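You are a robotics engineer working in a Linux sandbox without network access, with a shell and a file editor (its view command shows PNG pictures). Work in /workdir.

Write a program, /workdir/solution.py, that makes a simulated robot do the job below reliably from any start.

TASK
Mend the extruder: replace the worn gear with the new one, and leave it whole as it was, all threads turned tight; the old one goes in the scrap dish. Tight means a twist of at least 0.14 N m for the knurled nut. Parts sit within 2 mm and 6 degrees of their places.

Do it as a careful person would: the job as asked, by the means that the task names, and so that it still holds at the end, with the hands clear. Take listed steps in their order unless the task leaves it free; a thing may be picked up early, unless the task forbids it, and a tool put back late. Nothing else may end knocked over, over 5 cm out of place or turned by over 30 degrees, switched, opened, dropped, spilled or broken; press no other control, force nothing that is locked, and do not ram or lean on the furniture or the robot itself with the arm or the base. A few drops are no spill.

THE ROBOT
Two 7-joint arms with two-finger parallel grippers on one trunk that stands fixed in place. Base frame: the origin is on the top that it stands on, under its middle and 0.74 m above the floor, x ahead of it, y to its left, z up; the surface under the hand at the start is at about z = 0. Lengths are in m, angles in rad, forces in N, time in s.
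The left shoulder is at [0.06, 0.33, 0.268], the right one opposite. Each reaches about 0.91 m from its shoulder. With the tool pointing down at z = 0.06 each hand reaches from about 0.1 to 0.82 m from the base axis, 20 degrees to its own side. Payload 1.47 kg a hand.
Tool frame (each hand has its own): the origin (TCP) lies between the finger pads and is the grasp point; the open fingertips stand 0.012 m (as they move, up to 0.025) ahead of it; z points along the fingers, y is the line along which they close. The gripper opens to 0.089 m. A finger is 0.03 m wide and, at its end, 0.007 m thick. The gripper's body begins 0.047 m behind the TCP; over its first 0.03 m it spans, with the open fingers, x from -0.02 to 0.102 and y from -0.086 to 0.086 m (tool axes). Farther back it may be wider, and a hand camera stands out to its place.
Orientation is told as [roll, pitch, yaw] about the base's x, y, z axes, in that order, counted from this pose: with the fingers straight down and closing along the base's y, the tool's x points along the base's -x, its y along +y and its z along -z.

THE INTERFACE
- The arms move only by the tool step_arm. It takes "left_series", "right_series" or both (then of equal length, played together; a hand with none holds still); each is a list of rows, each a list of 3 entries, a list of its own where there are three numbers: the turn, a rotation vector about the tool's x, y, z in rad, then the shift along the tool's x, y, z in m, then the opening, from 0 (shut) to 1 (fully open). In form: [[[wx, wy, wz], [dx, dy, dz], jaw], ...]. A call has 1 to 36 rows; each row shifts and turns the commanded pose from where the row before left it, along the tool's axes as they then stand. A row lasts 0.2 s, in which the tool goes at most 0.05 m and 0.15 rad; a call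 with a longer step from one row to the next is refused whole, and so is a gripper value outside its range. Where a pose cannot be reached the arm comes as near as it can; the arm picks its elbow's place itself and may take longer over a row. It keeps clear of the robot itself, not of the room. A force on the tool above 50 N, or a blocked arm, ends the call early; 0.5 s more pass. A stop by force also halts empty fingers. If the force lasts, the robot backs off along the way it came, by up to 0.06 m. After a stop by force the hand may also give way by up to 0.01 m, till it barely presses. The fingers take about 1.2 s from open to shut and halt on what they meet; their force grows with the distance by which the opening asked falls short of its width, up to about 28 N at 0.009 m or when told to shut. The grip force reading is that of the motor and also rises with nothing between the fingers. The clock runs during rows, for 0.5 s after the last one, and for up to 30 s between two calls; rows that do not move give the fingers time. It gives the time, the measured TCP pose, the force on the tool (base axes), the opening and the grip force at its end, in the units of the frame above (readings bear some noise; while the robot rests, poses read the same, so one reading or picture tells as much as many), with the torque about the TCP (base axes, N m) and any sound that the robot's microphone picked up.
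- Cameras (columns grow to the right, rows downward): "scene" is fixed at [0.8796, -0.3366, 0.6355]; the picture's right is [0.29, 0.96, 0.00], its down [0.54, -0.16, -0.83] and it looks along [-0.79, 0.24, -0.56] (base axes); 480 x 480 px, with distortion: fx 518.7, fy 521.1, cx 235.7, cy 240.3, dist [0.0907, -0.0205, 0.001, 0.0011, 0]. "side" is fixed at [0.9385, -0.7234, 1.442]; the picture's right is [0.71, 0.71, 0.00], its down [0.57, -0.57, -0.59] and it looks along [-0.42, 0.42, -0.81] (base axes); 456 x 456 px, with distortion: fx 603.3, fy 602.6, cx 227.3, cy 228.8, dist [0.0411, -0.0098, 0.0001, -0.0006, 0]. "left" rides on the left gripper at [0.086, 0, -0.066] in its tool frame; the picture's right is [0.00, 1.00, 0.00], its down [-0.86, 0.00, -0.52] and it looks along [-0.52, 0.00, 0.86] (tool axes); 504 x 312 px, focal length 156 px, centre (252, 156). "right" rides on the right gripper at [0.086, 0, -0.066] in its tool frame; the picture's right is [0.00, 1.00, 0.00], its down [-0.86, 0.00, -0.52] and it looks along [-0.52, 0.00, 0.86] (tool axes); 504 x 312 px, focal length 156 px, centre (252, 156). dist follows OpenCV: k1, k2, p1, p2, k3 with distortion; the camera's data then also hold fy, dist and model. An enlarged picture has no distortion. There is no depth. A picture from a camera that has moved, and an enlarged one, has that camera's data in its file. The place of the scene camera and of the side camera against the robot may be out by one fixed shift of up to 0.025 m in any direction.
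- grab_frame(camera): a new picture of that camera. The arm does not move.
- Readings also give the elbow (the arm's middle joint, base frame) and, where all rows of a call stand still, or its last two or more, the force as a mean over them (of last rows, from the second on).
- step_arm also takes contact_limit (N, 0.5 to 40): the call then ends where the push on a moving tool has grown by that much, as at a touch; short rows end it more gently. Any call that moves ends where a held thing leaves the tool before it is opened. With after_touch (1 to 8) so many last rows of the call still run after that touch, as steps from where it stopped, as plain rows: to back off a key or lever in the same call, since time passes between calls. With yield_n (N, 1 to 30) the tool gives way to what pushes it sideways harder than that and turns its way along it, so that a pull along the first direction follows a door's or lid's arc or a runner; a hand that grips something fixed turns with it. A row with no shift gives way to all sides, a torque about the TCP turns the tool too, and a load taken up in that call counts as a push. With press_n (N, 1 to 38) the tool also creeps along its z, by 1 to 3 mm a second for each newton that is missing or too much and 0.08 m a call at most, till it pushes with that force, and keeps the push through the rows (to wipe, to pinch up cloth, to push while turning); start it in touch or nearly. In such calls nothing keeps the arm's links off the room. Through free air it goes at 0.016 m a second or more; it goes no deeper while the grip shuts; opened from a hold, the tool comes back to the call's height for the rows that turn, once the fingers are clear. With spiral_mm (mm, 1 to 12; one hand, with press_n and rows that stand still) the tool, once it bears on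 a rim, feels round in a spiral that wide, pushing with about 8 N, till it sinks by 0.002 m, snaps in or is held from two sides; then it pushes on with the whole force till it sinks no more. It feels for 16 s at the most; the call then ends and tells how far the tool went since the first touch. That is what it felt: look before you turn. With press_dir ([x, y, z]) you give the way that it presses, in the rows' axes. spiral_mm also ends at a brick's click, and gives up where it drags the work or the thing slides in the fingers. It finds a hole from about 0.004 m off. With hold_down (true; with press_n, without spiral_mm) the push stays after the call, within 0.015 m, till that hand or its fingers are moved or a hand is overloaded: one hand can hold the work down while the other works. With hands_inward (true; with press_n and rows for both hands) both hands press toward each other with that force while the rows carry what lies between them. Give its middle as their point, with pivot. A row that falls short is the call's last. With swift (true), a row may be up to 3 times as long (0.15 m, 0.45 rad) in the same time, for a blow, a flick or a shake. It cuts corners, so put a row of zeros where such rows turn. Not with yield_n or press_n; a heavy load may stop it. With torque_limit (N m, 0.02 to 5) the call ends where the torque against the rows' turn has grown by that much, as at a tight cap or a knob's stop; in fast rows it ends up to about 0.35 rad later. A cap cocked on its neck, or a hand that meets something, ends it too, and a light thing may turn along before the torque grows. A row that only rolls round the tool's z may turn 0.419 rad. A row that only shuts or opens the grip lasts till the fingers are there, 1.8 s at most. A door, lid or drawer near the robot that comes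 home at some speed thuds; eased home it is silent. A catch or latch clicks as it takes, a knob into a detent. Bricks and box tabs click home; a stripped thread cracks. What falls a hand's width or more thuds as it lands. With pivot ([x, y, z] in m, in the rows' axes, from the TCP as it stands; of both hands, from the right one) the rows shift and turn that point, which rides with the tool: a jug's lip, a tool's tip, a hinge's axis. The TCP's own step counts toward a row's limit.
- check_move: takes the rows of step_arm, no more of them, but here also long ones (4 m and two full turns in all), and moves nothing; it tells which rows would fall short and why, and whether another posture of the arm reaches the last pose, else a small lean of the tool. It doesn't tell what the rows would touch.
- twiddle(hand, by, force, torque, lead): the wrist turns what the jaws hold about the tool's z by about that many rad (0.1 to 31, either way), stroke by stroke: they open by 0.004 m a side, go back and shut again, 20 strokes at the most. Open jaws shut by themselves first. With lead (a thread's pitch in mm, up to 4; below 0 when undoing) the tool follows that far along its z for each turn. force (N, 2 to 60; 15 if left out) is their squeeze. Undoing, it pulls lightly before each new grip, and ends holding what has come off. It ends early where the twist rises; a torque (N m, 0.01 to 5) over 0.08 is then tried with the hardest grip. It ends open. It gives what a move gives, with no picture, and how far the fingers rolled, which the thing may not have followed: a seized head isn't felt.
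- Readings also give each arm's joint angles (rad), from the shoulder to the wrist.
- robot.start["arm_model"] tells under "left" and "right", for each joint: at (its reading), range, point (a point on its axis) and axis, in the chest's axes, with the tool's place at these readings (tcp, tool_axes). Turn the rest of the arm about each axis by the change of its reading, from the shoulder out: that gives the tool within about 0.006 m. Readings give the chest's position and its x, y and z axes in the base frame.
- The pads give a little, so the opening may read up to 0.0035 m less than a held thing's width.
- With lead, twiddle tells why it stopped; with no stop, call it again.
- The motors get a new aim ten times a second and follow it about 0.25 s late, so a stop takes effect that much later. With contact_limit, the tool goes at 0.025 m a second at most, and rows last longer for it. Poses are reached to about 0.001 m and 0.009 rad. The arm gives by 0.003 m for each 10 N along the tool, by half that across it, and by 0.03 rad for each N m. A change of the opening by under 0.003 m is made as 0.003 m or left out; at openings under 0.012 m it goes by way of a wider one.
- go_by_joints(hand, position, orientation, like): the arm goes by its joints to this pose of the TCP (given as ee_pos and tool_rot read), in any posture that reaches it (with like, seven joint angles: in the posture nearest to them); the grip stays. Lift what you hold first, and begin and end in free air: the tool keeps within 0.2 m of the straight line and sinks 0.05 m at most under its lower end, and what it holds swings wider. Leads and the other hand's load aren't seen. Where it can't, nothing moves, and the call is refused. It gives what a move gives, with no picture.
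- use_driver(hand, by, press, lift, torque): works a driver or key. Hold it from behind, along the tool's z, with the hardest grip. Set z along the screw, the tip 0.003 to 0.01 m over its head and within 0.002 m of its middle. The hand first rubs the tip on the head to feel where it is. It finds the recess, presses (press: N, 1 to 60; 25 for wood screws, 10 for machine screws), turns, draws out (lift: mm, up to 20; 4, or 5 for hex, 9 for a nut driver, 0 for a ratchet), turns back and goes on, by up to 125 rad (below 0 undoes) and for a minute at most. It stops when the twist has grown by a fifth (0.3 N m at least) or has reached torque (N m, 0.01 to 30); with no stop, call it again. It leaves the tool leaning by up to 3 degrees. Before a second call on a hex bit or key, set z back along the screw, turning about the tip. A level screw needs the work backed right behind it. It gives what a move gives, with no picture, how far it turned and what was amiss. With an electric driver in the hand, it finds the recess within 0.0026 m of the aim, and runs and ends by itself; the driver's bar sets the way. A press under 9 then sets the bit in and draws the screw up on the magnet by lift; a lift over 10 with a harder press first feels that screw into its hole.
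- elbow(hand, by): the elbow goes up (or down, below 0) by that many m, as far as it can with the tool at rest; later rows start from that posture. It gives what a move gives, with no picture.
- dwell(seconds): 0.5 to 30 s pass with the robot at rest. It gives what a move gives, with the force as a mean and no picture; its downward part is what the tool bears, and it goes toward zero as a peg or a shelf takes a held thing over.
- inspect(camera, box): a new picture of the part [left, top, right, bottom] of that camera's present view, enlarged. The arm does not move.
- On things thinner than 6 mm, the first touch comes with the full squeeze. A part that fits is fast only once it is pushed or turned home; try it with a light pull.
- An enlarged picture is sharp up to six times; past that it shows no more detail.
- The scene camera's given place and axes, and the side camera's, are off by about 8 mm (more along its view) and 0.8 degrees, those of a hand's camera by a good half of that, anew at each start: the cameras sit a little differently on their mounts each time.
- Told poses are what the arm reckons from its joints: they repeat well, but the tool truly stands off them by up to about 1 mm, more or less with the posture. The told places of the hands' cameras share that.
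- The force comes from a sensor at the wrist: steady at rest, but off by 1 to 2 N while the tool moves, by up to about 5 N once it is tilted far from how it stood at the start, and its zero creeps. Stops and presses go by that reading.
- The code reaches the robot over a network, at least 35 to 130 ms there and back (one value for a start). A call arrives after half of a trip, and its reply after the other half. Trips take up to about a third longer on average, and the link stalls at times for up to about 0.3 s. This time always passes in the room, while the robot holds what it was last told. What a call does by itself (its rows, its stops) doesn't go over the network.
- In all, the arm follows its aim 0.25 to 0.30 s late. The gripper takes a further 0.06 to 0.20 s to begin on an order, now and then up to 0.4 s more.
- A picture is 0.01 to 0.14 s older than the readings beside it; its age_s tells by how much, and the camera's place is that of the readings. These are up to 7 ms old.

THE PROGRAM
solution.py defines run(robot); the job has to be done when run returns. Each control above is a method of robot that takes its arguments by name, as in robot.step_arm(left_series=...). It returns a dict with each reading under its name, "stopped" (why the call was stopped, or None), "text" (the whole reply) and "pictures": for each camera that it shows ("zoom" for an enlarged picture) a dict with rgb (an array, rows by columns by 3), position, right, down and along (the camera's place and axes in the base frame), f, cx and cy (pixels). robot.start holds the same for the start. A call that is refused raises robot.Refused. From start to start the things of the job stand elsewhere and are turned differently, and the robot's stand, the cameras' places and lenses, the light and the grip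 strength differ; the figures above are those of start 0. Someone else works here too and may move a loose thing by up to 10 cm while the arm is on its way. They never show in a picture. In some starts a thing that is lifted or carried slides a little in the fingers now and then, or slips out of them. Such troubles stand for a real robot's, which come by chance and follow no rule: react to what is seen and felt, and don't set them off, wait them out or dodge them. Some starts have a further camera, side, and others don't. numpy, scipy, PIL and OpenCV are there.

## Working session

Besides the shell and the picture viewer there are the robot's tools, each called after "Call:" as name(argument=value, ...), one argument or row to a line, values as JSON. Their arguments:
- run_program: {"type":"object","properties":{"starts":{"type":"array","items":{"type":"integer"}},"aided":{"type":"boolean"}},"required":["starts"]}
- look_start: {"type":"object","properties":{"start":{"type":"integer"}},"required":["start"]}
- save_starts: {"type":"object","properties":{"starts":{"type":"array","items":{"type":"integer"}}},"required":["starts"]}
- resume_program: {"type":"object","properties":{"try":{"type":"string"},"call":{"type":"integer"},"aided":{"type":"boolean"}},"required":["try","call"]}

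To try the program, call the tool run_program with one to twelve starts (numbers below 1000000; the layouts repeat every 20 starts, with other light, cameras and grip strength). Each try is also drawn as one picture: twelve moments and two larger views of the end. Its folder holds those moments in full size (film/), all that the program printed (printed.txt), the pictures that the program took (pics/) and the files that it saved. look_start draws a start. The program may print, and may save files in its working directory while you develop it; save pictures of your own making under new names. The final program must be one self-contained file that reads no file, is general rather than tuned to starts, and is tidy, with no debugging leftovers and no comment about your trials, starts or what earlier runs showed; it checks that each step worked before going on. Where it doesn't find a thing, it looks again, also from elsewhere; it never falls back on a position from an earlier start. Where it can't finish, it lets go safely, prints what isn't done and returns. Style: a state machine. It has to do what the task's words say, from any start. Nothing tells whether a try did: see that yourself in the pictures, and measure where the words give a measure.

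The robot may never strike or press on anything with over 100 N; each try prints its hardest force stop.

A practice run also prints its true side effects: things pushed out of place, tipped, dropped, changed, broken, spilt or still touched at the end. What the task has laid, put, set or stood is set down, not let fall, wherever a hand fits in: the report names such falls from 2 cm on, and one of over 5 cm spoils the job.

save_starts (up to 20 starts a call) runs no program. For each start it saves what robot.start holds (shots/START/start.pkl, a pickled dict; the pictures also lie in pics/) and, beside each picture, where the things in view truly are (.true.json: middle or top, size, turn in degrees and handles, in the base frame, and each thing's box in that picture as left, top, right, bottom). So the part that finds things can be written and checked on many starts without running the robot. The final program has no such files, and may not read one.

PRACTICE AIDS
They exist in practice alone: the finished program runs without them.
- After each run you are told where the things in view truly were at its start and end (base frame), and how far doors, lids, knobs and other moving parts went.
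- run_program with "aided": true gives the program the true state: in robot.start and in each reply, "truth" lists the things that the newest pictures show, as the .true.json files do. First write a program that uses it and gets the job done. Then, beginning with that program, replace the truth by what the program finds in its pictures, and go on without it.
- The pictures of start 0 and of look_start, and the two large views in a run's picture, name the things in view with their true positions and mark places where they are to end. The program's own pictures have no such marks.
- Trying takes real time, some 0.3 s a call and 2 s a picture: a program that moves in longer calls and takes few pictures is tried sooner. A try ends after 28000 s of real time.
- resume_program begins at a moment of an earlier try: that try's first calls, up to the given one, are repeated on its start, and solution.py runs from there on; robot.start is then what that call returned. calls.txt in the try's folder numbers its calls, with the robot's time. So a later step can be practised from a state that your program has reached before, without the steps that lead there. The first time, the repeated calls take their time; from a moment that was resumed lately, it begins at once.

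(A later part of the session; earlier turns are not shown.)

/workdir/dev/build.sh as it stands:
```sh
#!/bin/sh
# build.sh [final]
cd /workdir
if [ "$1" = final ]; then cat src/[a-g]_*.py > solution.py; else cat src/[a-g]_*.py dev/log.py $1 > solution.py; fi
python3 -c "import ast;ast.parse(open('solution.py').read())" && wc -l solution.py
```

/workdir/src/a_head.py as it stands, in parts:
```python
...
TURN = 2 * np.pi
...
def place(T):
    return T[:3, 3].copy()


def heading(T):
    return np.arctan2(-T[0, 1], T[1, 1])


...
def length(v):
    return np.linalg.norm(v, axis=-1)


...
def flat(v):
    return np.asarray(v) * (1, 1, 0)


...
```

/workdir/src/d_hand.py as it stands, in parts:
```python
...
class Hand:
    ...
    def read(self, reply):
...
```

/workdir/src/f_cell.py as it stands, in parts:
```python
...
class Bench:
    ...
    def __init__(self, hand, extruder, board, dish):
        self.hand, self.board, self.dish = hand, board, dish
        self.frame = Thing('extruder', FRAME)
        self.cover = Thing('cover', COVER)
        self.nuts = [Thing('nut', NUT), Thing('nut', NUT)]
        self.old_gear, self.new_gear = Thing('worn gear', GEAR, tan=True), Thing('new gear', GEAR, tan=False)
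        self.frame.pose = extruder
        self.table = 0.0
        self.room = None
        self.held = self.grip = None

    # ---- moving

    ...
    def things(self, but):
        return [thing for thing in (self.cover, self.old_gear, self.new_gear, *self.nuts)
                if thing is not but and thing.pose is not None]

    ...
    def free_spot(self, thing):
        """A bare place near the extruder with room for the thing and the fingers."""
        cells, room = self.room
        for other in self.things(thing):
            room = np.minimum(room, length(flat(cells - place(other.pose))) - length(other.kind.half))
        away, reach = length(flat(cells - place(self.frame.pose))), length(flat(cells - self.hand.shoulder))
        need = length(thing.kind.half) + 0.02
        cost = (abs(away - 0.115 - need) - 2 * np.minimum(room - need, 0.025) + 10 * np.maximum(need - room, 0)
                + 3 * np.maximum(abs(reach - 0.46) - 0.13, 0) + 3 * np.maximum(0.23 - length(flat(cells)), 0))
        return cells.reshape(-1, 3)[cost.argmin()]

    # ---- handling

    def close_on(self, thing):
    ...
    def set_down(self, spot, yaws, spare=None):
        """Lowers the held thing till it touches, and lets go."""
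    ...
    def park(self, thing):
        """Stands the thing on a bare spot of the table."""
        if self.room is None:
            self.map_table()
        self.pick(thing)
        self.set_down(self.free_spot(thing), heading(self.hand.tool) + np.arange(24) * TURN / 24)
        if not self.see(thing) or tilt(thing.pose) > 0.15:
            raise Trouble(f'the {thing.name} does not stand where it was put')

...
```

```bash
cd /workdir && cat src/g_job.py
```

```text
# ---------------------------------------------------------------- the job

PITCH = 0.8 * MM
THREAD_HELD = 4.1 * MM
TWIST = 0.28
TRIES = 6


class State(Enum):
    """Each state is named by what it has to get done."""
    SURVEY = 'finding the extruder'
    CALIBRATE = 'measuring the extruder'
    UNDO_NUT = 'undoing the nuts'
    PARK_NUT = 'laying the nuts aside'
    PARK_COVER = 'taking the cover off'
    SCRAP_GEAR = 'putting the worn gear in the scrap dish'
    FIT_GEAR = 'fitting the new gear'
    FIT_COVER = 'putting the cover back'
    START_NUT = 'putting the nuts back'
    TIGHTEN_NUT = 'tightening the nuts'
    INSPECT = 'the last check'
    DONE = 'nothing'


def sits(thing, seat, within=1.5 * MM):
    return length(place(thing.pose) - seat) < within and tilt(thing.pose) < 0.06


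class Job:
    def __init__(self, robot):
        self.robot = robot
        self.hands = [Hand(robot, side) for side in ('left', 'right')]
        self.bench = self.hand = None
        self.stud = 0
        self.mended = False
        self.cover_turn = 0.0

    @property
    def nut(self):
        return self.bench.nuts[self.stud]

    def seat(self, point):
        return apply(self.bench.frame.pose, point)

    def nut_seat(self, stud):
        return self.seat(X * STUD_X * (2 * stud - 1) + UP * NUT_HEIGHT)

    # ---- getting ready

    def sight(self, views, colour, z, size):
        fit = best(patch(view, colour, z, size) for view in views)
        return fit.pose if fit.quality > 0.5 else None

    def survey(self):
        """Finds the things roughly, picks the hand that reaches them best and clears the other away."""
        views = [View(self.robot.grab_frame(camera=name)['pictures'][name]) for name in self.robot.start['pictures']]
        for hand, yaw in ((None, 0), (self.hands[0], 1.5), (self.hands[1], -1.5)):
            if hand is not None:
                hand.travel(pointing_down((0.38, 0.22 * hand.sign, 0.3), yaw + np.pi))
                views.append(hand.look())
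            cover = self.sight(views, 'red', FRAME.height, 2 * COVER_HALF)
            dish = self.sight(views, 'green', DISH_RIM, (DISH_SIZE, DISH_SIZE))
            board = self.sight(views, 'blue', 6 * MM, (0.19, 0.11))
            if cover is not None and dish is not None:
                break
        else:
            raise Trouble('the cover or the scrap dish is not to be seen')
        board = dish if board is None else board

        def margin(hand):
            distances = [length(flat(place(T) - hand.shoulder)) for T in (cover, dish, board)]
            return min(min(distances) - 0.22, 0.72 - max(distances))
        idle, self.hand = sorted(self.hands, key=margin)
        idle.travel(pointing_down((0.38, 0.55 * idle.sign, 0.3), idle.yaw_for((0.38, 0.55 * idle.sign), idle.wrist)))
        self.bench = Bench(self.hand, cover, board, dish)
        return State.CALIBRATE

    def calibrate(self):
        """Looks at the cover from all round; that fixes both its pose and the camera's."""
        bench, hand = self.bench, self.hand
        guess = bench.frame.pose = bench.find_colour('red', FRAME.height, 2 * COVER_HALF, place(bench.frame.pose))
        at = flat(place(guess)) + UP * (CLEAR + 5 * MM)
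        views, fits = [], []
        for wrist, pitch, higher in ((-2.3, 0, 0), (-1.5, 0.35, 0), (-1.1, 0, 0.04), (0, 0, 0), (0, -0.35, 0),
                                     (1.1, 0, 0), (1.5, 0.35, 0), (1.6, -0.3, 0), (2.3, 0, 0)):
            bench.go(pointing_down(at + UP * higher, hand.yaw_for(at, wrist), pitch))
            view = bench.look_at(COVER, guess, 0.012)
            fit = detect(view, COVER, [guess], 0.02, 0.012)
            if fit.quality > SEEN:
                views.append(view)
                fits.append(fit)
        if len(views) < 7:
            raise Trouble('the cover is not where it was first seen')
        mount, cover, misfit = calibrate(views, fits)
        if misfit > 1.5:
            raise Trouble('the pictures of the cover do not agree')
        hand.mount, bench.table = mount, cover[2, 3] - FRAME.height
        bench.frame.pose = bench.cover.pose = pose(place(cover), heading(cover))
        for stud, nut in enumerate(bench.nuts):
            nut.pose = pose(self.nut_seat(stud))
        bench.map_table()
        return State.UNDO_NUT

    def find_closed(self):
        """Measures the extruder by its cover; the nuts on it go along if it has been moved."""
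        bench = self.bench
        before = bench.cover.pose
        on_top = [nut for nut in bench.nuts if length(place(nut.pose) - place(before)) < 0.045]
        bench.hover(place(before), CLEAR)
        if not bench.see(bench.cover):
            found = bench.find_colour('red', before[2, 3], 2 * COVER_HALF, place(before))
            bench.cover.pose = pose(place(found), heading(before) + wrap(heading(found) - heading(before), np.pi))
            bench.hover(place(found), CLEAR)
            if not bench.see(bench.cover):
                raise Trouble('the cover cannot be seen clearly')
        bench.cover.pose = pose(flat(place(bench.cover.pose)) + UP * before[2, 3], heading(bench.cover.pose))
        bench.frame.pose = bench.cover.pose @ pose(yaw=-self.cover_turn)
        for nut in on_top:
            nut.pose = bench.cover.pose @ inverse(before) @ nut.pose

    # ---- turning a nut

    def find_nut_on_stud(self):
        """Brings the open fingers round the nut; gives its height over its seat."""
        bench, seat = self.bench, self.nut_seat(self.stud)
        if not bench.see(self.nut) or length(flat(place(self.nut.pose) - seat)) > 2.5 * MM:
            return None
        return self.nut.pose[2, 3] - seat[2]

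    def regrip(self, at, wrist):
        """Lets go of the nut, swings the wrist and takes the nut again."""
        hand = self.hand
        hand.grip(NUT.width + 9 * MM)
        hand.spin(wrist - hand.wrist)
        hand.move(pointing_down(at + UP * NUT.above, heading(hand.tool)))
        self.bench.close_on(self.nut)

    def undo_nut(self):
        bench, hand, nut = self.bench, self.hand, self.nut
        self.find_closed()
        if self.find_nut_on_stud() is None:
            raise Trouble('the nut is not to be seen on its stud')
        bench.surround(nut, pointing_down(place(nut.pose) + UP * NUT.above,
                                          hand.yaw_for(place(nut.pose), 0.4 - WRIST_LIMIT)))
        seat = flat(place(nut.pose)) + UP * self.nut_seat(self.stud)[2]
        height = nut.pose[2, 3] - seat[2]
        height, step = (0.0, 0.14) if height < 0.6 * MM else (height + 0.3 * MM, 0.41)
        while height < THREAD_HELD - 0.2 * MM:
            self.regrip(seat + UP * height, -WRIST_LIMIT)
            turn = min(WRIST_LIMIT - hand.wrist, (THREAD_HELD - height) / PITCH * TURN)
            hand.spin(turn, PITCH, step)
            height, step = height + PITCH * turn / TURN, 0.41
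            nut.pose = pose(seat + UP * height)
        self.regrip(seat + UP * height, -1.2)
        if 'come off' not in hand.twiddle(by=-14, lead=-PITCH / MM):
            raise Trouble('the nut has not come off yet')
        bench.close_on(nut)
        nut.pose = pose(place(hand.tool) - UP * NUT.above)
        try:
            bench.lift(nut)
        except Trouble:
            if hand.width > NUT.width - 4 * MM:
                raise
            bench.recover()
        return State.START_NUT if self.mended else State.PARK_NUT

    def park_nut(self):
        self.bench.park(self.nut)
        self.stud = 1 - self.stud
        return State.UNDO_NUT if self.stud else State.PARK_COVER

    def find_studs(self):
        """Measures the stud that is due from two sides, past the nut in the hand."""
        bench, hand = self.bench, self.hand
        views, foot = [], self.nut_seat(self.stud) - UP * NUT_HEIGHT
        for wrist in (0.5, WRIST_LIMIT - 0.2):
            bench.go(pointing_down(flat(foot) + UP * CLEAR, hand.yaw_for(foot, wrist)) @ pose(-0.015 * X))
            views.append(hand.look(around(bench.frame.pose, COVER_HALF + 5 * MM, 0, NUT_HEIGHT)))
        cover = pin_down(views[-1], COVER, bench.cover.pose, 6 * MM, play=STANDING)
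        if cover.quality < SEEN - 0.1:
            self.find_closed()
            raise Trouble('the extruder has been moved')
        bench.cover.pose, bench.frame.pose = cover.pose, cover.pose @ pose(yaw=-self.cover_turn)
        guess = pose(self.nut_seat(self.stud) - UP * NUT_HEIGHT)
        fit = best(refine(views, stud_edges, pose(shift) @ guess, STANDING * (1, 1, 0, 0, 0, 0))
                   for shift in grid((X, 0.6 * MM, 0.6 * MM), (Y, 0.6 * MM, 0.6 * MM)))
        agrees = fit.quality > 0.4 and length(place(fit.pose) - place(guess)) < 1.5 * MM
        return place(fit.pose if agrees else guess) + UP * NUT_HEIGHT

    def start_nut(self):
        bench, hand, nut = self.bench, self.hand, self.nut
        bench.pick(nut)
        seat = self.find_studs()
        self.check_grip(0.1, 3 * MM)
        bench.thread_on(seat, hand.yaw_for(seat, WRIST_LIMIT - 0.2), rim=5.4 * MM, caught=4.8 * MM)
        hand.look()
        axis, start = pose(place(hand.tool @ bench.grip)), raised(hand.tool, -MM)
        turns = np.linspace(0, -WRIST_LIMIT - hand.wrist, 36)
        hand.follow([hand.tool] + [axis @ pose(UP * PITCH * a / TURN, a) @ inverse(axis) @ start for a in turns])
        if hand.rise(4 * MM, 0.5 * MM, contact_limit=3):
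            raise Trouble('the nut has not taken the thread')
        bench.release(9 * MM)
        return State.TIGHTEN_NUT

    def tighten_nut(self):
        bench, hand, nut = self.bench, self.hand, self.nut
        if length(place(hand.tool) - place(nut.pose)) > 0.025:
            self.find_closed()
            if self.find_nut_on_stud() is None:
                return State.START_NUT
            bench.surround(nut, pointing_down(place(nut.pose) + UP * NUT.above, hand.yaw_for(place(nut.pose), 2)))
        if not bench.see(nut, 6 * MM):
            raise Trouble('the nut is not to be seen on its stud')
        seat = flat(place(nut.pose)) + UP * self.nut_seat(self.stud)[2]
        height = nut.pose[2, 3] - seat[2]
        for _ in range(12):
            self.regrip(seat + UP * max(height, 0), WRIST_LIMIT)
            turn = WRIST_LIMIT + hand.wrist
            height -= PITCH * turn / TURN
            if not hand.spin(-turn, PITCH, 0.41 if height > 0.7 * MM else 0.2, torque_limit=0.12):
                break
        self.regrip(seat + UP * max(height, 0), 1.2)
        felt = hand.twiddle(by=9, lead=PITCH / MM, torque=TWIST)
        hand.grip(NUT.opening)
        if not bench.see(nut, 6 * MM):
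            raise Trouble('the nut is not to be seen on its stud')
        if nut.pose[2, 3] - seat[2] > MM:
            bench.recover()
            return State.UNDO_NUT
        if 'torque asked for' not in felt:
            raise Trouble('the nut is down, but the twist has not risen enough')
        hand.rise(0.03, 0.01)
        self.stud = 1 - self.stud
        return State.START_NUT if self.stud else State.INSPECT

    # ---- the cover and the gears

    def check_grip(self, lean, offset):
        """Sets the held thing down, to take it anew, if it has slid too far in the fingers."""
        bench, thing = self.bench, self.bench.held
        seen = bench.measure_grip()
        slid = length(place(bench.grip) - UP * thing.kind.above)
        if not seen or tilt(FLIP @ bench.grip) > lean or slid > offset:
            bench.park(thing)
            raise Trouble(f'the {thing.name} did not lie well in the fingers')

    def park_cover(self):
        bench = self.bench
        bench.park(bench.cover)
        return State.SCRAP_GEAR

    def open_up(self):
        """Finds which way round the opened extruder stands, and the worn gear in it."""
        bench = self.bench
        bench.go(pointing_down(flat(place(bench.frame.pose)) + UP * CLEAR, bench.along_frame()) @ pose(-0.06 * X))
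        view = bench.look_at(FRAME, bench.frame.pose, 0.01)
        fit = best(pin_down(view, FRAME, bench.frame.pose @ pose(yaw=turn), 6 * MM, play=STANDING)
                   for turn in (0, np.pi))
        before = bench.frame.pose
        if fit.quality > SEEN - 0.2:
            bench.frame.pose = fit.pose
        else:
            bench.hunt(bench.frame, place(before))
        self.cover_turn = np.pi * (abs(wrap(heading(before) - heading(bench.frame.pose))) > np.pi / 2)
        bench.old_gear.pose = pose(self.seat(GEAR_SEAT))

    def in_dish(self):
        inside = apply(inverse(self.bench.dish), place(self.bench.old_gear.pose))
        return abs(inside[:2]).max() < 0.02 and inside[2] < 0.01

    def find_dish(self):
        bench = self.bench
        bench.dish = bench.find_colour('green', bench.table + DISH_RIM, (DISH_SIZE, DISH_SIZE), place(bench.dish))

    def scrap_gear(self):
        bench = self.bench
        if bench.old_gear.pose is None:
            self.open_up()
        bench.pick(bench.old_gear)
        self.find_dish()
        floor = flat(place(bench.dish)) + UP * (bench.table + 7 * MM)
        bench.set_down(floor, heading(bench.dish) + np.arange(4) * TURN / 4, spare=7 * MM)
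        if not bench.see(bench.old_gear):
            raise Trouble('the worn gear is not to be seen where it was put')
        self.find_dish()
        if not self.in_dish():
            raise Trouble('the worn gear is not in the dish')
        return State.FIT_GEAR

    def fit_gear(self):
        bench, hand, gear = self.bench, self.hand, self.bench.new_gear
        bench.pick(gear)
        bench.find_frame()
        self.check_grip(0.2, 4 * MM)
        seat = self.seat(GEAR_SEAT)
        bench.thread_on(seat, bench.along_frame(), rim=14.5 * MM, caught=12.5 * MM)
        bench.push_home(seat, wiggle=0.05)
        bench.release()
        hand.rise(0.04, 0.01)
        bench.find_frame()
        if not bench.see(gear) or not sits(gear, self.seat(GEAR_SEAT)):
            raise Trouble('the new gear does not sit on its pin')
        return State.FIT_COVER

    def fit_cover(self):
        bench, hand, cover = self.bench, self.hand, self.bench.cover
        bench.pick(cover)
        bench.find_frame()
        self.check_grip(0.2, 5 * MM)
        seat = place(bench.frame.pose)
        yaw = heading(bench.frame.pose) + self.cover_turn + heading(hand.tool) - heading(hand.tool @ bench.grip)
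        if abs(hand.wrist_for(seat, yaw)) > WRIST_LIMIT:
            yaw, self.cover_turn = yaw + np.pi, np.pi - self.cover_turn
        bench.thread_on(seat, yaw, rim=13.3 * MM, caught=11.3 * MM)
        bench.push_home(seat)
        bench.release()
        hand.rise(0.04, 0.01)
        if not bench.see(cover) or abs(cover.pose[2, 3] - seat[2]) > 1.2 * MM or not sits(cover, seat, 4 * MM):
            raise Trouble('the cover does not sit on its posts')
        cover.pose = pose(flat(place(cover.pose)) + UP * seat[2], heading(cover.pose))
        self.mended = True
        return State.START_NUT

    def inspect(self):
        """Sees that both nuts are down and that the worn gear is still in the dish."""
        bench = self.bench
        self.find_closed()
        for self.stud in (0, 1):
            height = self.find_nut_on_stud()
            if height is None or height > MM:
                return State.TIGHTEN_NUT
        self.find_dish()
        if not (bench.see(bench.old_gear) and self.in_dish()):
            bench.find(bench.old_gear)
            if not self.in_dish():
                raise Trouble('the worn gear is no longer in the dish')
        return State.DONE

    # ---- the state machine

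    def attempt(self, action):
        """Runs an action; gives what it gives, or None after trouble."""
        try:
            return action()
        except (Trouble, self.robot.Refused) as trouble:
            print(f'{action.__name__}: {trouble}')

    def let_go(self):
        if self.bench.held is not None:
            self.bench.park(self.bench.held)

    def withdraw(self):
        self.bench.hover(place(self.hand.tool), 0.25, self.hand.wrist)

    def run(self, state=State.SURVEY):
        tries = Counter()
        while state is not State.DONE and tries[state, self.stud] < TRIES:
            tries[state, self.stud] += 1
            following = self.attempt(getattr(self, state.name.lower()))
            if following is None and self.bench is not None:
                self.attempt(self.bench.recover)
            state = following or state
        if self.bench is not None:
            self.attempt(self.let_go)
            self.attempt(self.withdraw)
        if state is State.DONE:
            print('The extruder is mended.')
        else:
            print('Not done:', ', '.join(step.value for step in list(State)[list(State).index(state):-1]))


def run(robot):
    Job(robot).run()
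```

```bash
cd /workdir && cat runs/016_start0/printed.txt; grep -v '     \.' runs/016_start0/log.txt | cut -c1-200 | head -120
```

```text
park_nut: the hand cannot reach the place
park_nut: the hand cannot reach the place
park_nut: the hand cannot reach the place
park_nut: the hand cannot reach the place
park_nut: the hand cannot reach the place
park_nut: the hand cannot reach the place
let_go: the hand cannot reach the place
Not done: laying the nuts aside, taking the cover off, putting the worn gear in the scrap dish, fitting the new gear, putting the cover back, putting the nuts back, tightening the nuts, the last check
    0.0 STATE survey 0 min elbow x 0.0681
    0.0    patch red v0 q0.72 [ 282.72 -159.07   83.7 ] yaw 110.9 tilt [0. 0.]
    0.0    patch red v0 q0.00 
    0.0    patch red v0 q0.21 [ 308.13 -151.96   83.7 ] yaw 89.8 tilt [0. 0.]
    0.0    patch red v0 q0.81 [ 293.53 -154.9    83.7 ] yaw 109.5 tilt [0. 0.]
    0.0    patch green v0 q0.71 [344.92  69.81  25.  ] yaw 135.1 tilt [0. 0.]
    0.0    patch green v0 q0.40 [357.56  48.56  25.  ] yaw 39.8 tilt [0. 0.]
    0.0    patch green v0 q0.96 [341.54  81.28  25.  ] yaw 134.6 tilt [0. 0.]
    0.0    patch green v0 q0.87 [354.41  74.8   25.  ] yaw 134.9 tilt [0. 0.]
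    0.0    patch blue v0 q0.91 [423.26  92.2    6.  ] yaw 177.6 tilt [0. 0.]
    0.0    patch blue v0 q0.76 [429.51  96.25   6.  ] yaw 178.3 tilt [0. 0.]
    0.0    patch blue v0 q0.95 [416.74  99.67   6.  ] yaw 177.0 tilt [0. 0.]
    0.0    patch blue v0 q0.98 [431.27  96.28   6.  ] yaw 176.2 tilt [0. 0.]
    3.0 STATE calibrate 0 min elbow x 0.0591
    6.7    patch red v3 q0.96 [ 266.97 -146.23   83.7 ] yaw 109.6 tilt [0. 0.]
    6.7    patch red v4 q0.95 [ 266.68 -145.82   83.7 ] yaw 109.8 tilt [0. 0.]
   11.1    detect COVER v5 q0.89 [ 275.84 -151.44   76.34] yaw 110.0 tilt [ 0.  -0.6]
   13.9    detect COVER v6 q0.90 [ 272.3  -147.6    74.14] yaw 109.7 tilt [ 0.2 -0.4]
   16.1    detect COVER v7 q0.91 [ 272.68 -143.65   76.21] yaw 109.8 tilt [ 0.2 -0.4]
   18.6    detect COVER v8 q0.90 [ 264.81 -143.72   76.22] yaw 109.9 tilt [ 0.3 -0.1]
   20.3    detect COVER v9 q0.91 [ 263.93 -141.9    78.83] yaw 110.0 tilt [ 0.4 -0.2]
   23.4    detect COVER v10 q0.88 [ 260.87 -150.76   76.25] yaw 109.9 tilt [0.1 0.3]
   25.6    detect COVER v11 q0.91 [ 264.72 -152.3    74.17] yaw 109.7 tilt [-0.1  0.4]
   27.8    detect COVER v12 q0.82 [ 260.41 -154.87   78.33] yaw 109.9 tilt [-0.2  0.3]
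   30.4    detect COVER v13 q0.92 [ 265.99 -157.27   76.05] yaw 109.7 tilt [-0.7  0. ]
   30.4    calibrated [ -0.59  -1.59 -10.22] [ 0.0058 -0.002  -0.0077] [ 268.62 -150.17   83.43] yaw 110.1 tilt [-0.1 -0.1] misfit 0.76
   43.4 STATE undo_nut 0 min elbow x 0.0591
   46.6    accept cover v17 True q0.86 [ 268.68 -150.29   83.6 ] yaw 110.1 tilt [-0.1  0. ]
   46.6    accept nut v18 True q0.91 [ 281.4  -184.94   96.52] yaw 5.2 tilt [0.2 0.3]
   55.2    accept nut v19 True q0.96 [ 281.23 -185.08   96.48] yaw 5.2 tilt [ 0.1 -0.2]
  144.2    grip nut v20 True q0.90 [  1.46   0.06 -15.39] yaw 93.2 tilt [ 0.  -0.1] | at [ 281.08 -185.56  126.42]
  144.2 STATE park_nut 0 min elbow x 0.0591
  144.2    spot nut [ 0.415  -0.115  -0.0003]
  152.8    grip nut v21 True q0.75 [  1.44   0.07 -15.39] yaw 93.2 tilt [0.1 0. ] | at [ 414.6  -114.97   47.06]
  159.5    accept nut v22 True q0.96 [ 414.22 -114.97   12.44] yaw -141.8 tilt [-0.3  0.2]
  159.5 STATE undo_nut 1 min elbow x 0.0591
  162.4    accept cover v23 True q0.85 [ 268.81 -150.31   83.61] yaw 110.2 tilt [-0.2 -0. ]
  162.4    accept nut v24 True q0.97 [ 255.98 -115.44   96.6 ] yaw 5.4 tilt [-0.1  0.1]
  170.0    accept nut v25 True q0.94 [ 255.9  -115.74   96.79] yaw 5.3 tilt [ 0.3 -0.1]
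  257.9    grip nut v26 True q0.88 [ -0.26   0.04 -14.19] yaw 96.0 tilt [ 0.4 -0.3] | at [ 255.22 -114.79  126.54]
  257.9 STATE park_nut 1 min elbow x 0.0591
  257.9    spot nut [ 0.125  -0.195  -0.0003]
  262.6 TROUBLE park_nut Trouble('the hand cannot reach the place')
  262.6 STATE recover 1 min elbow x 0.0591
  263.5 STATE park_nut 1 min elbow x 0.0591
  263.5    spot nut [ 0.125  -0.195  -0.0003]
  264.4 TROUBLE park_nut Trouble('the hand cannot reach the place')
  264.4 STATE recover 1 min elbow x 0.0591
  265.2 STATE park_nut 1 min elbow x 0.0591
  265.2    spot nut [ 0.125  -0.195  -0.0003]
  266.1 TROUBLE park_nut Trouble('the hand cannot reach the place')
  266.1 STATE recover 1 min elbow x 0.0591
  267.0 STATE park_nut 1 min elbow x 0.0591
  267.0    spot nut [ 0.125  -0.195  -0.0003]
  267.9 TROUBLE park_nut Trouble('the hand cannot reach the place')
  267.9 STATE recover 1 min elbow x 0.0591
  267.9 STATE park_nut 1 min elbow x 0.0591
  267.9    spot nut [ 0.125  -0.195  -0.0003]
  268.8 TROUBLE park_nut Trouble('the hand cannot reach the place')
  268.8 STATE recover 1 min elbow x 0.0591
  268.8 STATE park_nut 1 min elbow x 0.0591
  268.8    spot nut [ 0.125  -0.195  -0.0003]
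  269.6 TROUBLE park_nut Trouble('the hand cannot reach the place')
  269.6 STATE recover 1 min elbow x 0.0591
  269.6 STATE let_go 1 min elbow x 0.0591
  269.6    spot nut [ 0.125  -0.195  -0.0003]
  270.6 TROUBLE let_go Trouble('the hand cannot reach the place')
  270.6 STATE withdraw 1 min elbow x 0.0591
```

View /workdir/runs/016_start0/film.png

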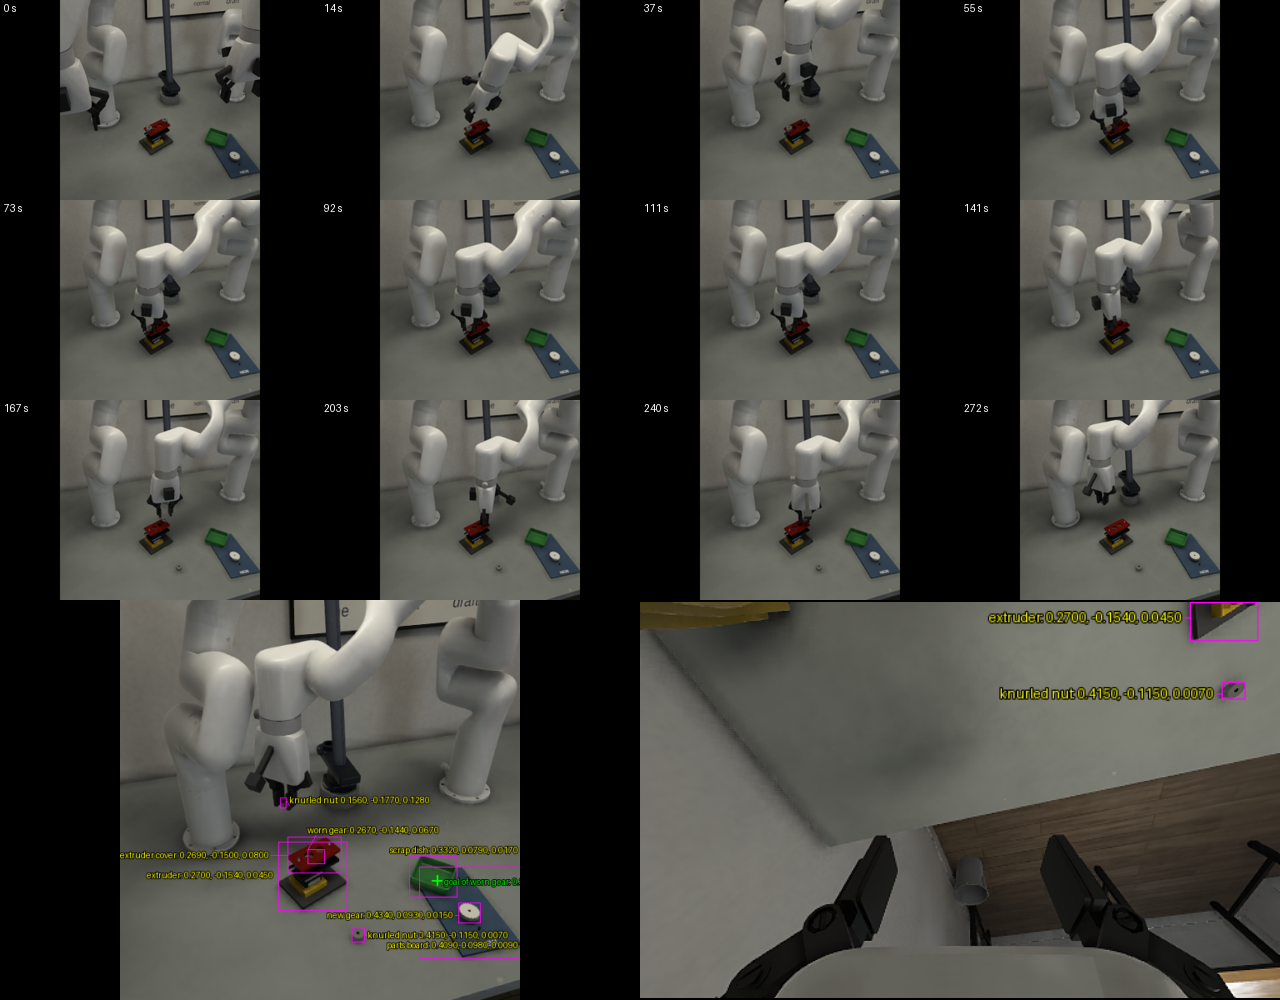

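View /workdir/runs/016_start0/room16.png

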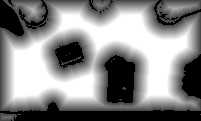

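```bash
cd /workdir && python3 - <<'E'
import re
p='src/f_cell.py'; s=open(p).read()
s=s.replace("""        for other in self.things(thing):
            room = np.minimum(room, length(flat(cells - place(other.pose))) - length(other.kind.half))
        away, reach = length(flat(cells - place(self.frame.pose))), length(flat(cells - self.hand.shoulder))
        need = length(thing.kind.half) + 0.02
        cost = (abs(away - 0.115 - need) - 2 * np.minimum(room - need, 0.025) + 10 * np.maximum(need - room, 0)
                + 3 * np.maximum(abs(reach - 0.46) - 0.13, 0) + 3 * np.maximum(0.23 - length(flat(cells)), 0))
        return cells.reshape(-1, 3)[cost.argmin()]
""","""        for other in self.things(thing):
            room = np.minimum(room, length(flat(cells - place(other.pose))) - length(other.kind.half))
        for spot in self.bad_spots:
            room = np.minimum(room, length(flat(cells - spot)))
        away, reach = length(flat(cells - place(self.frame.pose))), length(flat(cells - self.hand.shoulder))
        need = length(thing.kind.half) + 0.02
        cost = (abs(away - 0.115 - need) - 2 * np.minimum(room - need, 0.025) + 10 * np.maximum(need - room, 0)
                + 3 * np.maximum(abs(reach - 0.46) - 0.13, 0) + 3 * np.maximum(0.27 - cells[..., 0], 0))
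        return cells.reshape(-1, 3)[cost.argmin()]
""")
s=s.replace("""        self.room = None
        self.held = self.grip = None
""","""        self.room = None
        self.bad_spots = []
        self.held = self.grip = None
""")
s=s.replace("""        self.set_down(self.free_spot(thing), heading(self.hand.tool) + np.arange(24) * TURN / 24)
        if not""","""        self.bad_spots.append(self.free_spot(thing))
        self.set_down(self.bad_spots[-1], heading(self.hand.tool) + np.arange(24) * TURN / 24)
        self.bad_spots.pop()
        if not""")
open(p,'w').write(s)
E
dev/build.sh
```

```text
1359 solution.py
```

Call:
run_program(
  starts=[0,3],
)

```text
start 0: the program ran to its end; ended at 736 s after 473 calls; force stops 0; side effects: none; picture: runs/017_start0/film.png
truly, at the start (base frame, m): extruder middle [0.271, -0.154, 0.045], turned 110.0 degrees; new gear middle [0.434, 0.093, 0.015], turned 76.0 degrees; extruder cover middle [0.269, -0.15, 0.08], turned 110.0 degrees; knurled nut middle [0.282, -0.185, 0.09], turned 110.0 degrees; knurled nut middle [0.257, -0.115, 0.09], turned 110.0 degrees; worn gear middle [0.267, -0.145, 0.067], turned 110.0 degrees; scrap dish top [0.332, 0.079, 0.01], turned 135.0 degrees; parts board middle [0.409, 0.098, 0.009], turned 87.0 degrees; scrap dish middle [0.332, 0.079, 0.017], turned -45.0 degrees
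truly, at the end (base frame, m): extruder middle [0.273, -0.151, 0.045], turned 103.0 degrees; new gear middle [0.271, -0.142, 0.067], turned 35.0 degrees; extruder cover middle [0.273, -0.147, 0.08], turned 103.0 degrees; knurled nut middle [0.28, -0.183, 0.09], turned 32.0 degrees; knurled nut middle [0.264, -0.111, 0.09], turned 33.0 degrees; worn gear middle [0.331, 0.079, 0.019], turned 131.0 degrees; scrap dish top [0.332, 0.079, 0.01], turned 135.0 degrees; scrap dish middle [0.332, 0.079, 0.017], turned -45.0 degrees; parts board middle [0.409, 0.098, 0.009], turned 87.0 degrees
The extruder is mended.

start 3: the program ran to its end; ended at 680 s after 438 calls; force stops 0; side effects: none; picture: runs/017_start3/film.png
truly, at the start (base frame, m): extruder middle [0.381, -0.181, 0.045], turned 105.0 degrees; new gear middle [0.389, 0.016, 0.015], turned -85.0 degrees; extruder cover middle [0.38, -0.177, 0.08], turned 105.0 degrees; knurled nut middle [0.389, -0.212, 0.09], turned 105.0 degrees; knurled nut middle [0.37, -0.141, 0.09], turned 105.0 degrees; worn gear middle [0.378, -0.171, 0.067], turned 105.0 degrees; scrap dish top [0.264, 0.047, 0.01], turned -112.0 degrees; scrap dish middle [0.264, 0.047, 0.017], turned 68.0 degrees; parts board middle [0.305, 0.03, 0.009], turned 68.0 degrees
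truly, at the end (base frame, m): extruder middle [0.379, -0.18, 0.045], turned 105.0 degrees; new gear middle [0.376, -0.17, 0.067], turned -31.0 degrees; extruder cover middle [0.378, -0.176, 0.08], turned 105.0 degrees; knurled nut middle [0.387, -0.212, 0.09], turned 43.0 degrees; knurled nut middle [0.368, -0.141, 0.09], turned 56.0 degrees; worn gear middle [0.264, 0.047, 0.019], turned 74.0 degrees; scrap dish top [0.264, 0.047, 0.01], turned -112.0 degrees; scrap dish middle [0.264, 0.047, 0.017], turned 68.0 degrees; parts board middle [0.305, 0.03, 0.009], turned 68.0 degrees; orange t-shirt middle [0.285, 0.466, 0.026], its own corners (two of the hem, then the upper outer ends) [[0.374, 0.419, 0.002], [0.257, 0.537, 0.002], [0.238, 0.515, 0.016], [0.307, 0.392, 0.001]], the middle of its top edge [0.177, 0.53, 0.008], 20% lying open
The extruder is mended.
```

```bash
cd /workdir && grep -v '     \.' runs/017_start0/log.txt | cut -c1-200 | sed -n '38,200p'
```

```text
  162.2    accept nut v24 True q0.96 [ 256.41 -114.99   96.5 ] yaw 5.5 tilt [-0.1  0.2]
  170.0    accept nut v25 True q0.94 [ 256.06 -115.4    96.68] yaw 5.5 tilt [ 0.3 -0.1]
  260.5    grip nut v26 True q0.92 [  1.82   0.14 -14.94] yaw 95.2 tilt [ 0.3 -0.3] | at [ 255.94 -114.53  126.56]
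  260.5 STATE park_nut 1 min elbow x 0.0591
  260.5    spot nut [ 0.42   -0.135  -0.0004]
  269.3    grip nut v27 True q0.81 [  2.01   0.15 -15.15] yaw 94.9 tilt [ 0.2 -0.1] | at [ 420.14 -135.35   46.88]
  276.1    accept nut v28 True q0.96 [ 420.43 -135.28   12.4 ] yaw -141.6 tilt [-0.3  0.3]
  276.1 STATE park_cover 0 min elbow x 0.0591
  279.0    accept cover v29 True q0.90 [ 268.31 -149.28   83.7 ] yaw 110.1 tilt [-0.1  0.1]
  284.5    accept cover v30 True q0.97 [ 268.39 -149.2    83.71] yaw 110.0 tilt [-0.3 -0. ]
  288.8    grip cover v31 True q0.96 [  0.65   0.15 -17.7 ] yaw -0.0 tilt [ 0.1 -0.3] | at [ 267.99 -148.2   103.29]
  288.8    spot cover [ 0.475  -0.065  -0.0004]
  295.8    grip cover v32 True q0.98 [  0.69   0.17 -17.76] yaw -0.0 tilt [ 0.  -0.3] | at [474.09 -64.48  42.36]
  302.4    accept cover v33 True q0.98 [475.59 -65.06   7.49] yaw 140.3 tilt [-0.   0.1]
  302.4 STATE scrap_gear 0 min elbow x 0.0591
  307.3    accept worn gear v35 True q0.84 [ 266.22 -143.46   74.99] yaw 4.1 tilt [-0.1 -0.1]
  313.1    accept worn gear v36 True q0.81 [ 266.21 -143.62   74.89] yaw 4.2 tilt [-0.  0.]
  316.9    grip worn gear v37 True q0.68 [  0.81   0.13 -18.72] yaw -110.0 tilt [ 0.1 -0.6] | at [ 265.6  -143.27   95.25]
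  320.2    patch green v38 q0.93 [330.76  79.16  24.58] yaw 135.2 tilt [0. 0.]
  320.2    patch green v39 q0.94 [331.13  79.11  24.58] yaw 135.0 tilt [0. 0.]
  324.9    grip worn gear v40 True q0.71 [  0.74   0.13 -18.63] yaw -110.0 tilt [ 0.1 -0.6] | at [330.25  79.4   59.4 ]
  331.4    accept worn gear v41 True q0.88 [330.94  78.8   26.89] yaw 25.1 tilt [0. 0.]
  333.9    patch green v42 q0.93 [331.29  79.15  24.58] yaw 135.4 tilt [0. 0.]
  333.9    patch green v43 q0.94 [331.5   79.27  24.58] yaw 135.0 tilt [0. 0.]
  333.9 STATE fit_gear 0 min elbow x -0.013
  333.9   HUNT new gear [0.4313 0.0963 0.006 ]
  335.8    detect GEAR v45 q0.99 [433.72  92.19  23.27] yaw 1.4 tilt [-0.2  0.1]
  335.8    accept new gear v45 True q0.99 [433.72  92.19  23.27] yaw 1.4 tilt [-0.2  0.1]
  338.0    accept new gear v46 True q0.97 [433.87  92.19  23.12] yaw 1.4 tilt [-0.2  0.1]
  345.7    accept new gear v47 True q0.93 [433.64  92.35  22.72] yaw 1.4 tilt [-0.2  0.1]
  349.5    grip new gear v48 True q0.82 [  0.92   0.17 -18.51] yaw -150.0 tilt [ 0.1 -0.3] | at [433.25  92.5   43.15]
  353.3    accept extruder v49 True q0.88 [ 268.22 -148.77   83.28] yaw 110.0 tilt [0. 0.]
  353.3    grip new gear v50 True q0.73 [  0.9    0.16 -18.52] yaw -149.9 tilt [ 0.1 -0.4] | at [247.33 -91.95 125.96]
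  353.3   THREAD_ON [ 266.17 -143.13   74.28]
  357.0   AIM [ 266.17 -143.13   90.28]
  358.1    grip new gear v51 True q0.73 [  0.87   0.17 -18.48] yaw -149.9 tilt [ 0.1 -0.4] | at [ 266.   -143.21   90.14]
  360.2   caught at 11.24
  362.4   home at 0.44
  367.2    accept extruder v52 True q0.81 [ 268.12 -148.89   83.28] yaw 110.0 tilt [0. 0.]
  367.2    accept new gear v53 True q0.95 [ 266.08 -143.84   75.07] yaw -40.1 tilt [ 0.1 -0.2]
  367.2 STATE fit_cover 0 min elbow x -0.013
  369.6    accept cover v54 True q0.99 [475.77 -65.11   7.56] yaw 140.3 tilt [0.  0.2]
  378.1    accept cover v55 True q0.97 [475.86 -65.16   7.65] yaw 140.3 tilt [-0.1  0.1]
  382.4    grip cover v56 True q0.98 [ -0.48   0.16 -17.21] yaw 0.1 tilt [ 0.1 -0.1] | at [475.03 -65.86  27.24]
  385.8    accept extruder v57 True q0.60 [ 268.44 -148.83   83.28] yaw 110.1 tilt [0. 0.]
  385.8    grip cover v58 True q0.98 [ -0.42   0.18 -17.29] yaw 0.1 tilt [ 0.1 -0. ] | at [247.42 -91.59 127.45]
  385.8   THREAD_ON [ 268.44 -148.83   83.28]
  389.2   AIM [ 268.44 -148.83   98.08]
  390.3    grip cover v59 True q0.95 [ -0.48   0.18 -17.23] yaw 0.1 tilt [ 0.1 -0. ] | at [ 267.94 -148.9    97.79]
  391.6    grip cover v60 True q0.96 [ -0.48   0.17 -17.24] yaw 0.1 tilt [ 0.1 -0. ] | at [ 268.11 -148.89   98.3 ]
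  393.7   caught at 8.68
  395.8   home at 0.28
  398.5    accept cover v61 True q0.98 [ 268.69 -149.37   83.71] yaw 110.0 tilt [-0.   0.1]
  398.5 STATE start_nut 0 min elbow x -0.013
  400.2    accept nut v62 True q0.99 [385.45 -54.64  11.97] yaw -143.1 tilt [-0.3  0.1]
  408.9    accept nut v63 True q1.00 [385.47 -54.84  12.56] yaw -143.0 tilt [-0.2  0.3]
  413.6    grip nut v64 True q0.86 [ -0.04   0.21 -15.42] yaw 89.8 tilt [0.2 0.4] | at [385.17 -54.56  32.75]
  420.3    stud [ 281.12 -184.05   96.28] by cover [ 281.79 -183.99   96.28]
  420.3    grip nut v67 True q0.88 [ -0.01   0.21 -15.45] yaw 89.9 tilt [0.2 0.3] | at [ 274.78 -196.46  129.01]
  420.3   THREAD_ON [ 281.12 -184.05   96.28]
  423.3   AIM [ 281.12 -184.05  103.18]
  424.3    grip nut v68 True q0.90 [ -0.03   0.21 -15.43] yaw 89.9 tilt [0.2 0.3] | at [ 280.5  -184.18  103.41]
  425.6    grip nut v69 True q0.89 [ -0.01   0.21 -15.44] yaw 89.9 tilt [0.2 0.3] | at [ 281.2  -184.18  103.14]
  428.5   AIM [ 281.12 -184.05  103.18]
  429.5    grip nut v70 True q0.89 [ -0.07   0.16 -15.39] yaw 89.8 tilt [ 0.6 -0.1] | at [ 281.21 -183.31  103.35]
  430.8    grip nut v71 True q0.90 [ -0.05   0.16 -15.42] yaw 89.8 tilt [ 0.6 -0.1] | at [ 281.09 -184.4   102.99]
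  433.8   AIM [ 281.92 -184.05  103.18]
  434.9    grip nut v72 True q0.90 [ -0.08   0.16 -15.39] yaw 89.8 tilt [ 0.6 -0.1] | at [ 281.07 -183.86  103.35]
  436.2    grip nut v73 True q0.88 [ -0.06   0.16 -15.4 ] yaw 89.8 tilt [ 0.6 -0.1] | at [ 282.01 -183.84  103.65]
  439.3   AIM [ 281.52 -183.35  103.18]
  440.4    grip nut v74 True q0.90 [  0.45   0.16 -15.34] yaw 89.7 tilt [ 1.  -0.1] | at [ 280.6  -183.91  102.83]
  441.6    grip nut v75 True q0.93 [  1.55   0.17 -15.22] yaw 90.0 tilt [ 0.6 -0.2] | at [ 280.75 -184.19  103.08]
  442.9    grip nut v76 True q0.90 [  2.4    0.16 -15.07] yaw 90.0 tilt [ 0.6 -0.1] | at [ 281.79 -183.99  103.07]
  446.1   AIM [ 280.72 -183.35  103.18]
  447.2    grip nut v77 True q0.90 [  2.46   0.15 -15.12] yaw 90.0 tilt [ 0.5 -0.1] | at [ 279.73 -183.23  103.52]
  448.5    grip nut v78 True q0.88 [  2.82   0.17 -14.97] yaw 90.2 tilt [-0.2  0.1] | at [ 280.89 -182.81  103.12]
  449.8    grip nut v79 True q0.90 [  2.88   0.16 -15.03] yaw 90.2 tilt [-0.2  0. ] | at [ 280.72 -184.12  103.14]
  452.9   AIM [ 280.32 -184.05  103.18]
  454.0    grip nut v80 True q0.91 [  2.86   0.19 -15.03] yaw 90.2 tilt [-0.2 -0.1] | at [ 280.71 -183.27  103.4 ]
  455.2    grip nut v81 True q0.88 [  3.45   0.16 -14.91] yaw 90.0 tilt [ 0.1 -0.1] | at [ 278.55 -184.95  103.29]
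  456.5    grip nut v82 True q0.89 [  3.41   0.15 -14.86] yaw 90.0 tilt [ 0.2 -0.1] | at [ 280.33 -184.    103.49]
  459.3   AIM [ 280.72 -184.74  103.18]
  460.4    grip nut v83 True q0.87 [  3.98   0.17 -14.81] yaw 90.0 tilt [-0.3 -0.1] | at [ 279.8  -184.55  102.4 ]
  461.7    grip nut v84 True q0.86 [  3.92   0.16 -14.75] yaw 90.0 tilt [-0.2 -0.1] | at [ 280.9  -185.19  103.61]
  462.9    grip nut v85 True q0.85 [  4.19   0.16 -14.73] yaw 90.0 tilt [-0.4 -0.1] | at [ 280.4  -184.3   102.76]
  465.7   AIM [ 281.52 -184.74  103.18]
  466.8    grip nut v86 True q0.87 [  4.59   0.15 -14.63] yaw 89.8 tilt [-1.  -0.1] | at [ 280.98 -184.46  102.43]
  468.0    grip nut v87 True q0.87 [  4.52   0.15 -14.56] yaw 89.8 tilt [-0.9 -0.2] | at [ 281.62 -185.88  104.03]
  470.1    grip nut v88 True q0.88 [  4.93   0.14 -14.65] yaw 89.7 tilt [-1.4 -0.2] | at [ 281.53 -185.45  103.84]
  473.4   AIM [ 282.82 -184.05  103.18]
  474.4    grip nut v89 True q0.87 [  4.72   0.15 -14.62] yaw 89.8 tilt [-0.4 -0.2] | at [ 282.35 -183.22  103.33]
  475.7    grip nut v90 True q0.87 [  4.64   0.15 -14.55] yaw 89.9 tilt [-0.4 -0.2] | at [ 283.37 -183.82  103.79]
  476.9    grip nut v91 True q0.88 [  5.17   0.14 -14.51] yaw 89.6 tilt [-0.8 -0.2] | at [ 282.07 -184.17  101.99]
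  478.7   caught at 4.8
  490.0 STATE tighten_nut 0 min elbow x -0.013
  490.0    accept nut v93 True q0.96 [ 281.92 -185.14  100.53] yaw 62.4 tilt [ 0.3 -0.4]
  582.9    accept nut v94 True q0.96 [ 280.82 -184.83   96.51] yaw 62.5 tilt [-0.2  0.2]
  584.6 STATE start_nut 1 min elbow x -0.013
  586.2    accept nut v95 True q0.98 [ 420.26 -135.26   12.01] yaw -141.7 tilt [-0.3  0.2]
  594.3    accept nut v96 True q1.00 [ 420.22 -135.25   12.66] yaw -141.6 tilt [-0.3  0.2]
  598.7    grip nut v97 True q0.87 [ -0.27   0.23 -14.96] yaw 90.2 tilt [0.2 0.5] | at [ 420.5  -135.6    33.38]
  605.4    stud [ 263.82 -113.18   96.28] by cover [ 264.02 -113.31   96.28]
  605.4    grip nut v100 True q0.91 [ -0.22   0.22 -15.02] yaw 90.2 tilt [0.2 0.5] | at [ 250.15 -128.81  130.  ]
  605.4   THREAD_ON [ 263.82 -113.18   96.28]
  608.4   AIM [ 263.82 -113.18  103.18]
  609.5    grip nut v101 True q0.88 [  0.09   0.22 -14.81] yaw 90.2 tilt [0.  0.3] | at [ 263.64 -113.45  103.03]
  612.2   AIM [ 263.82 -113.18  103.18]
  613.2    grip nut v102 True q0.90 [ -0.05   0.2  -14.78] yaw 90.2 tilt [0.5 0.3] | at [ 263.09 -113.7   103.29]
  614.5    grip nut v103 True q0.90 [ -0.04   0.2  -14.79] yaw 90.2 tilt [0.5 0.3] | at [ 264.22 -112.6   103.64]
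  615.8    grip nut v104 True q0.89 [ -0.03   0.2  -14.8 ] yaw 90.2 tilt [0.5 0.3] | at [ 263.73 -113.69  103.15]
  617.8   caught at 4.72
  629.3 STATE tighten_nut 1 min elbow x -0.013
  629.3    accept nut v106 True q0.96 [ 263.22 -112.52  100.48] yaw 61.7 tilt [ 0.4 -0.2]
  727.8    accept nut v107 True q0.96 [ 263.65 -111.12   96.36] yaw 62.8 tilt [-0.3  0.1]
  729.4 STATE inspect 0 min elbow x -0.013
  731.5    accept cover v108 True q0.80 [ 272.16 -147.54   83.42] yaw 102.8 tilt [-0.4 -0.1]
  731.5    accept nut v109 True q0.92 [ 279.52 -183.18   96.28] yaw 61.9 tilt [0.1 0.4]
  731.5    accept nut v110 True q0.96 [ 263.57 -111.24   96.46] yaw 62.9 tilt [0.  0.2]
  734.4    patch green v111 q0.93 [331.34  79.    24.58] yaw 135.0 tilt [0. 0.]
  734.4    patch green v112 q0.94 [331.48  79.2   24.58] yaw 134.9 tilt [0. 0.]
  734.4    accept worn gear v113 True q0.89 [330.92  78.7   26.78] yaw 25.1 tilt [-0.2 -0.1]
  734.4 STATE let_go 1 min elbow x -0.029
  734.4 STATE withdraw 1 min elbow x -0.029
```

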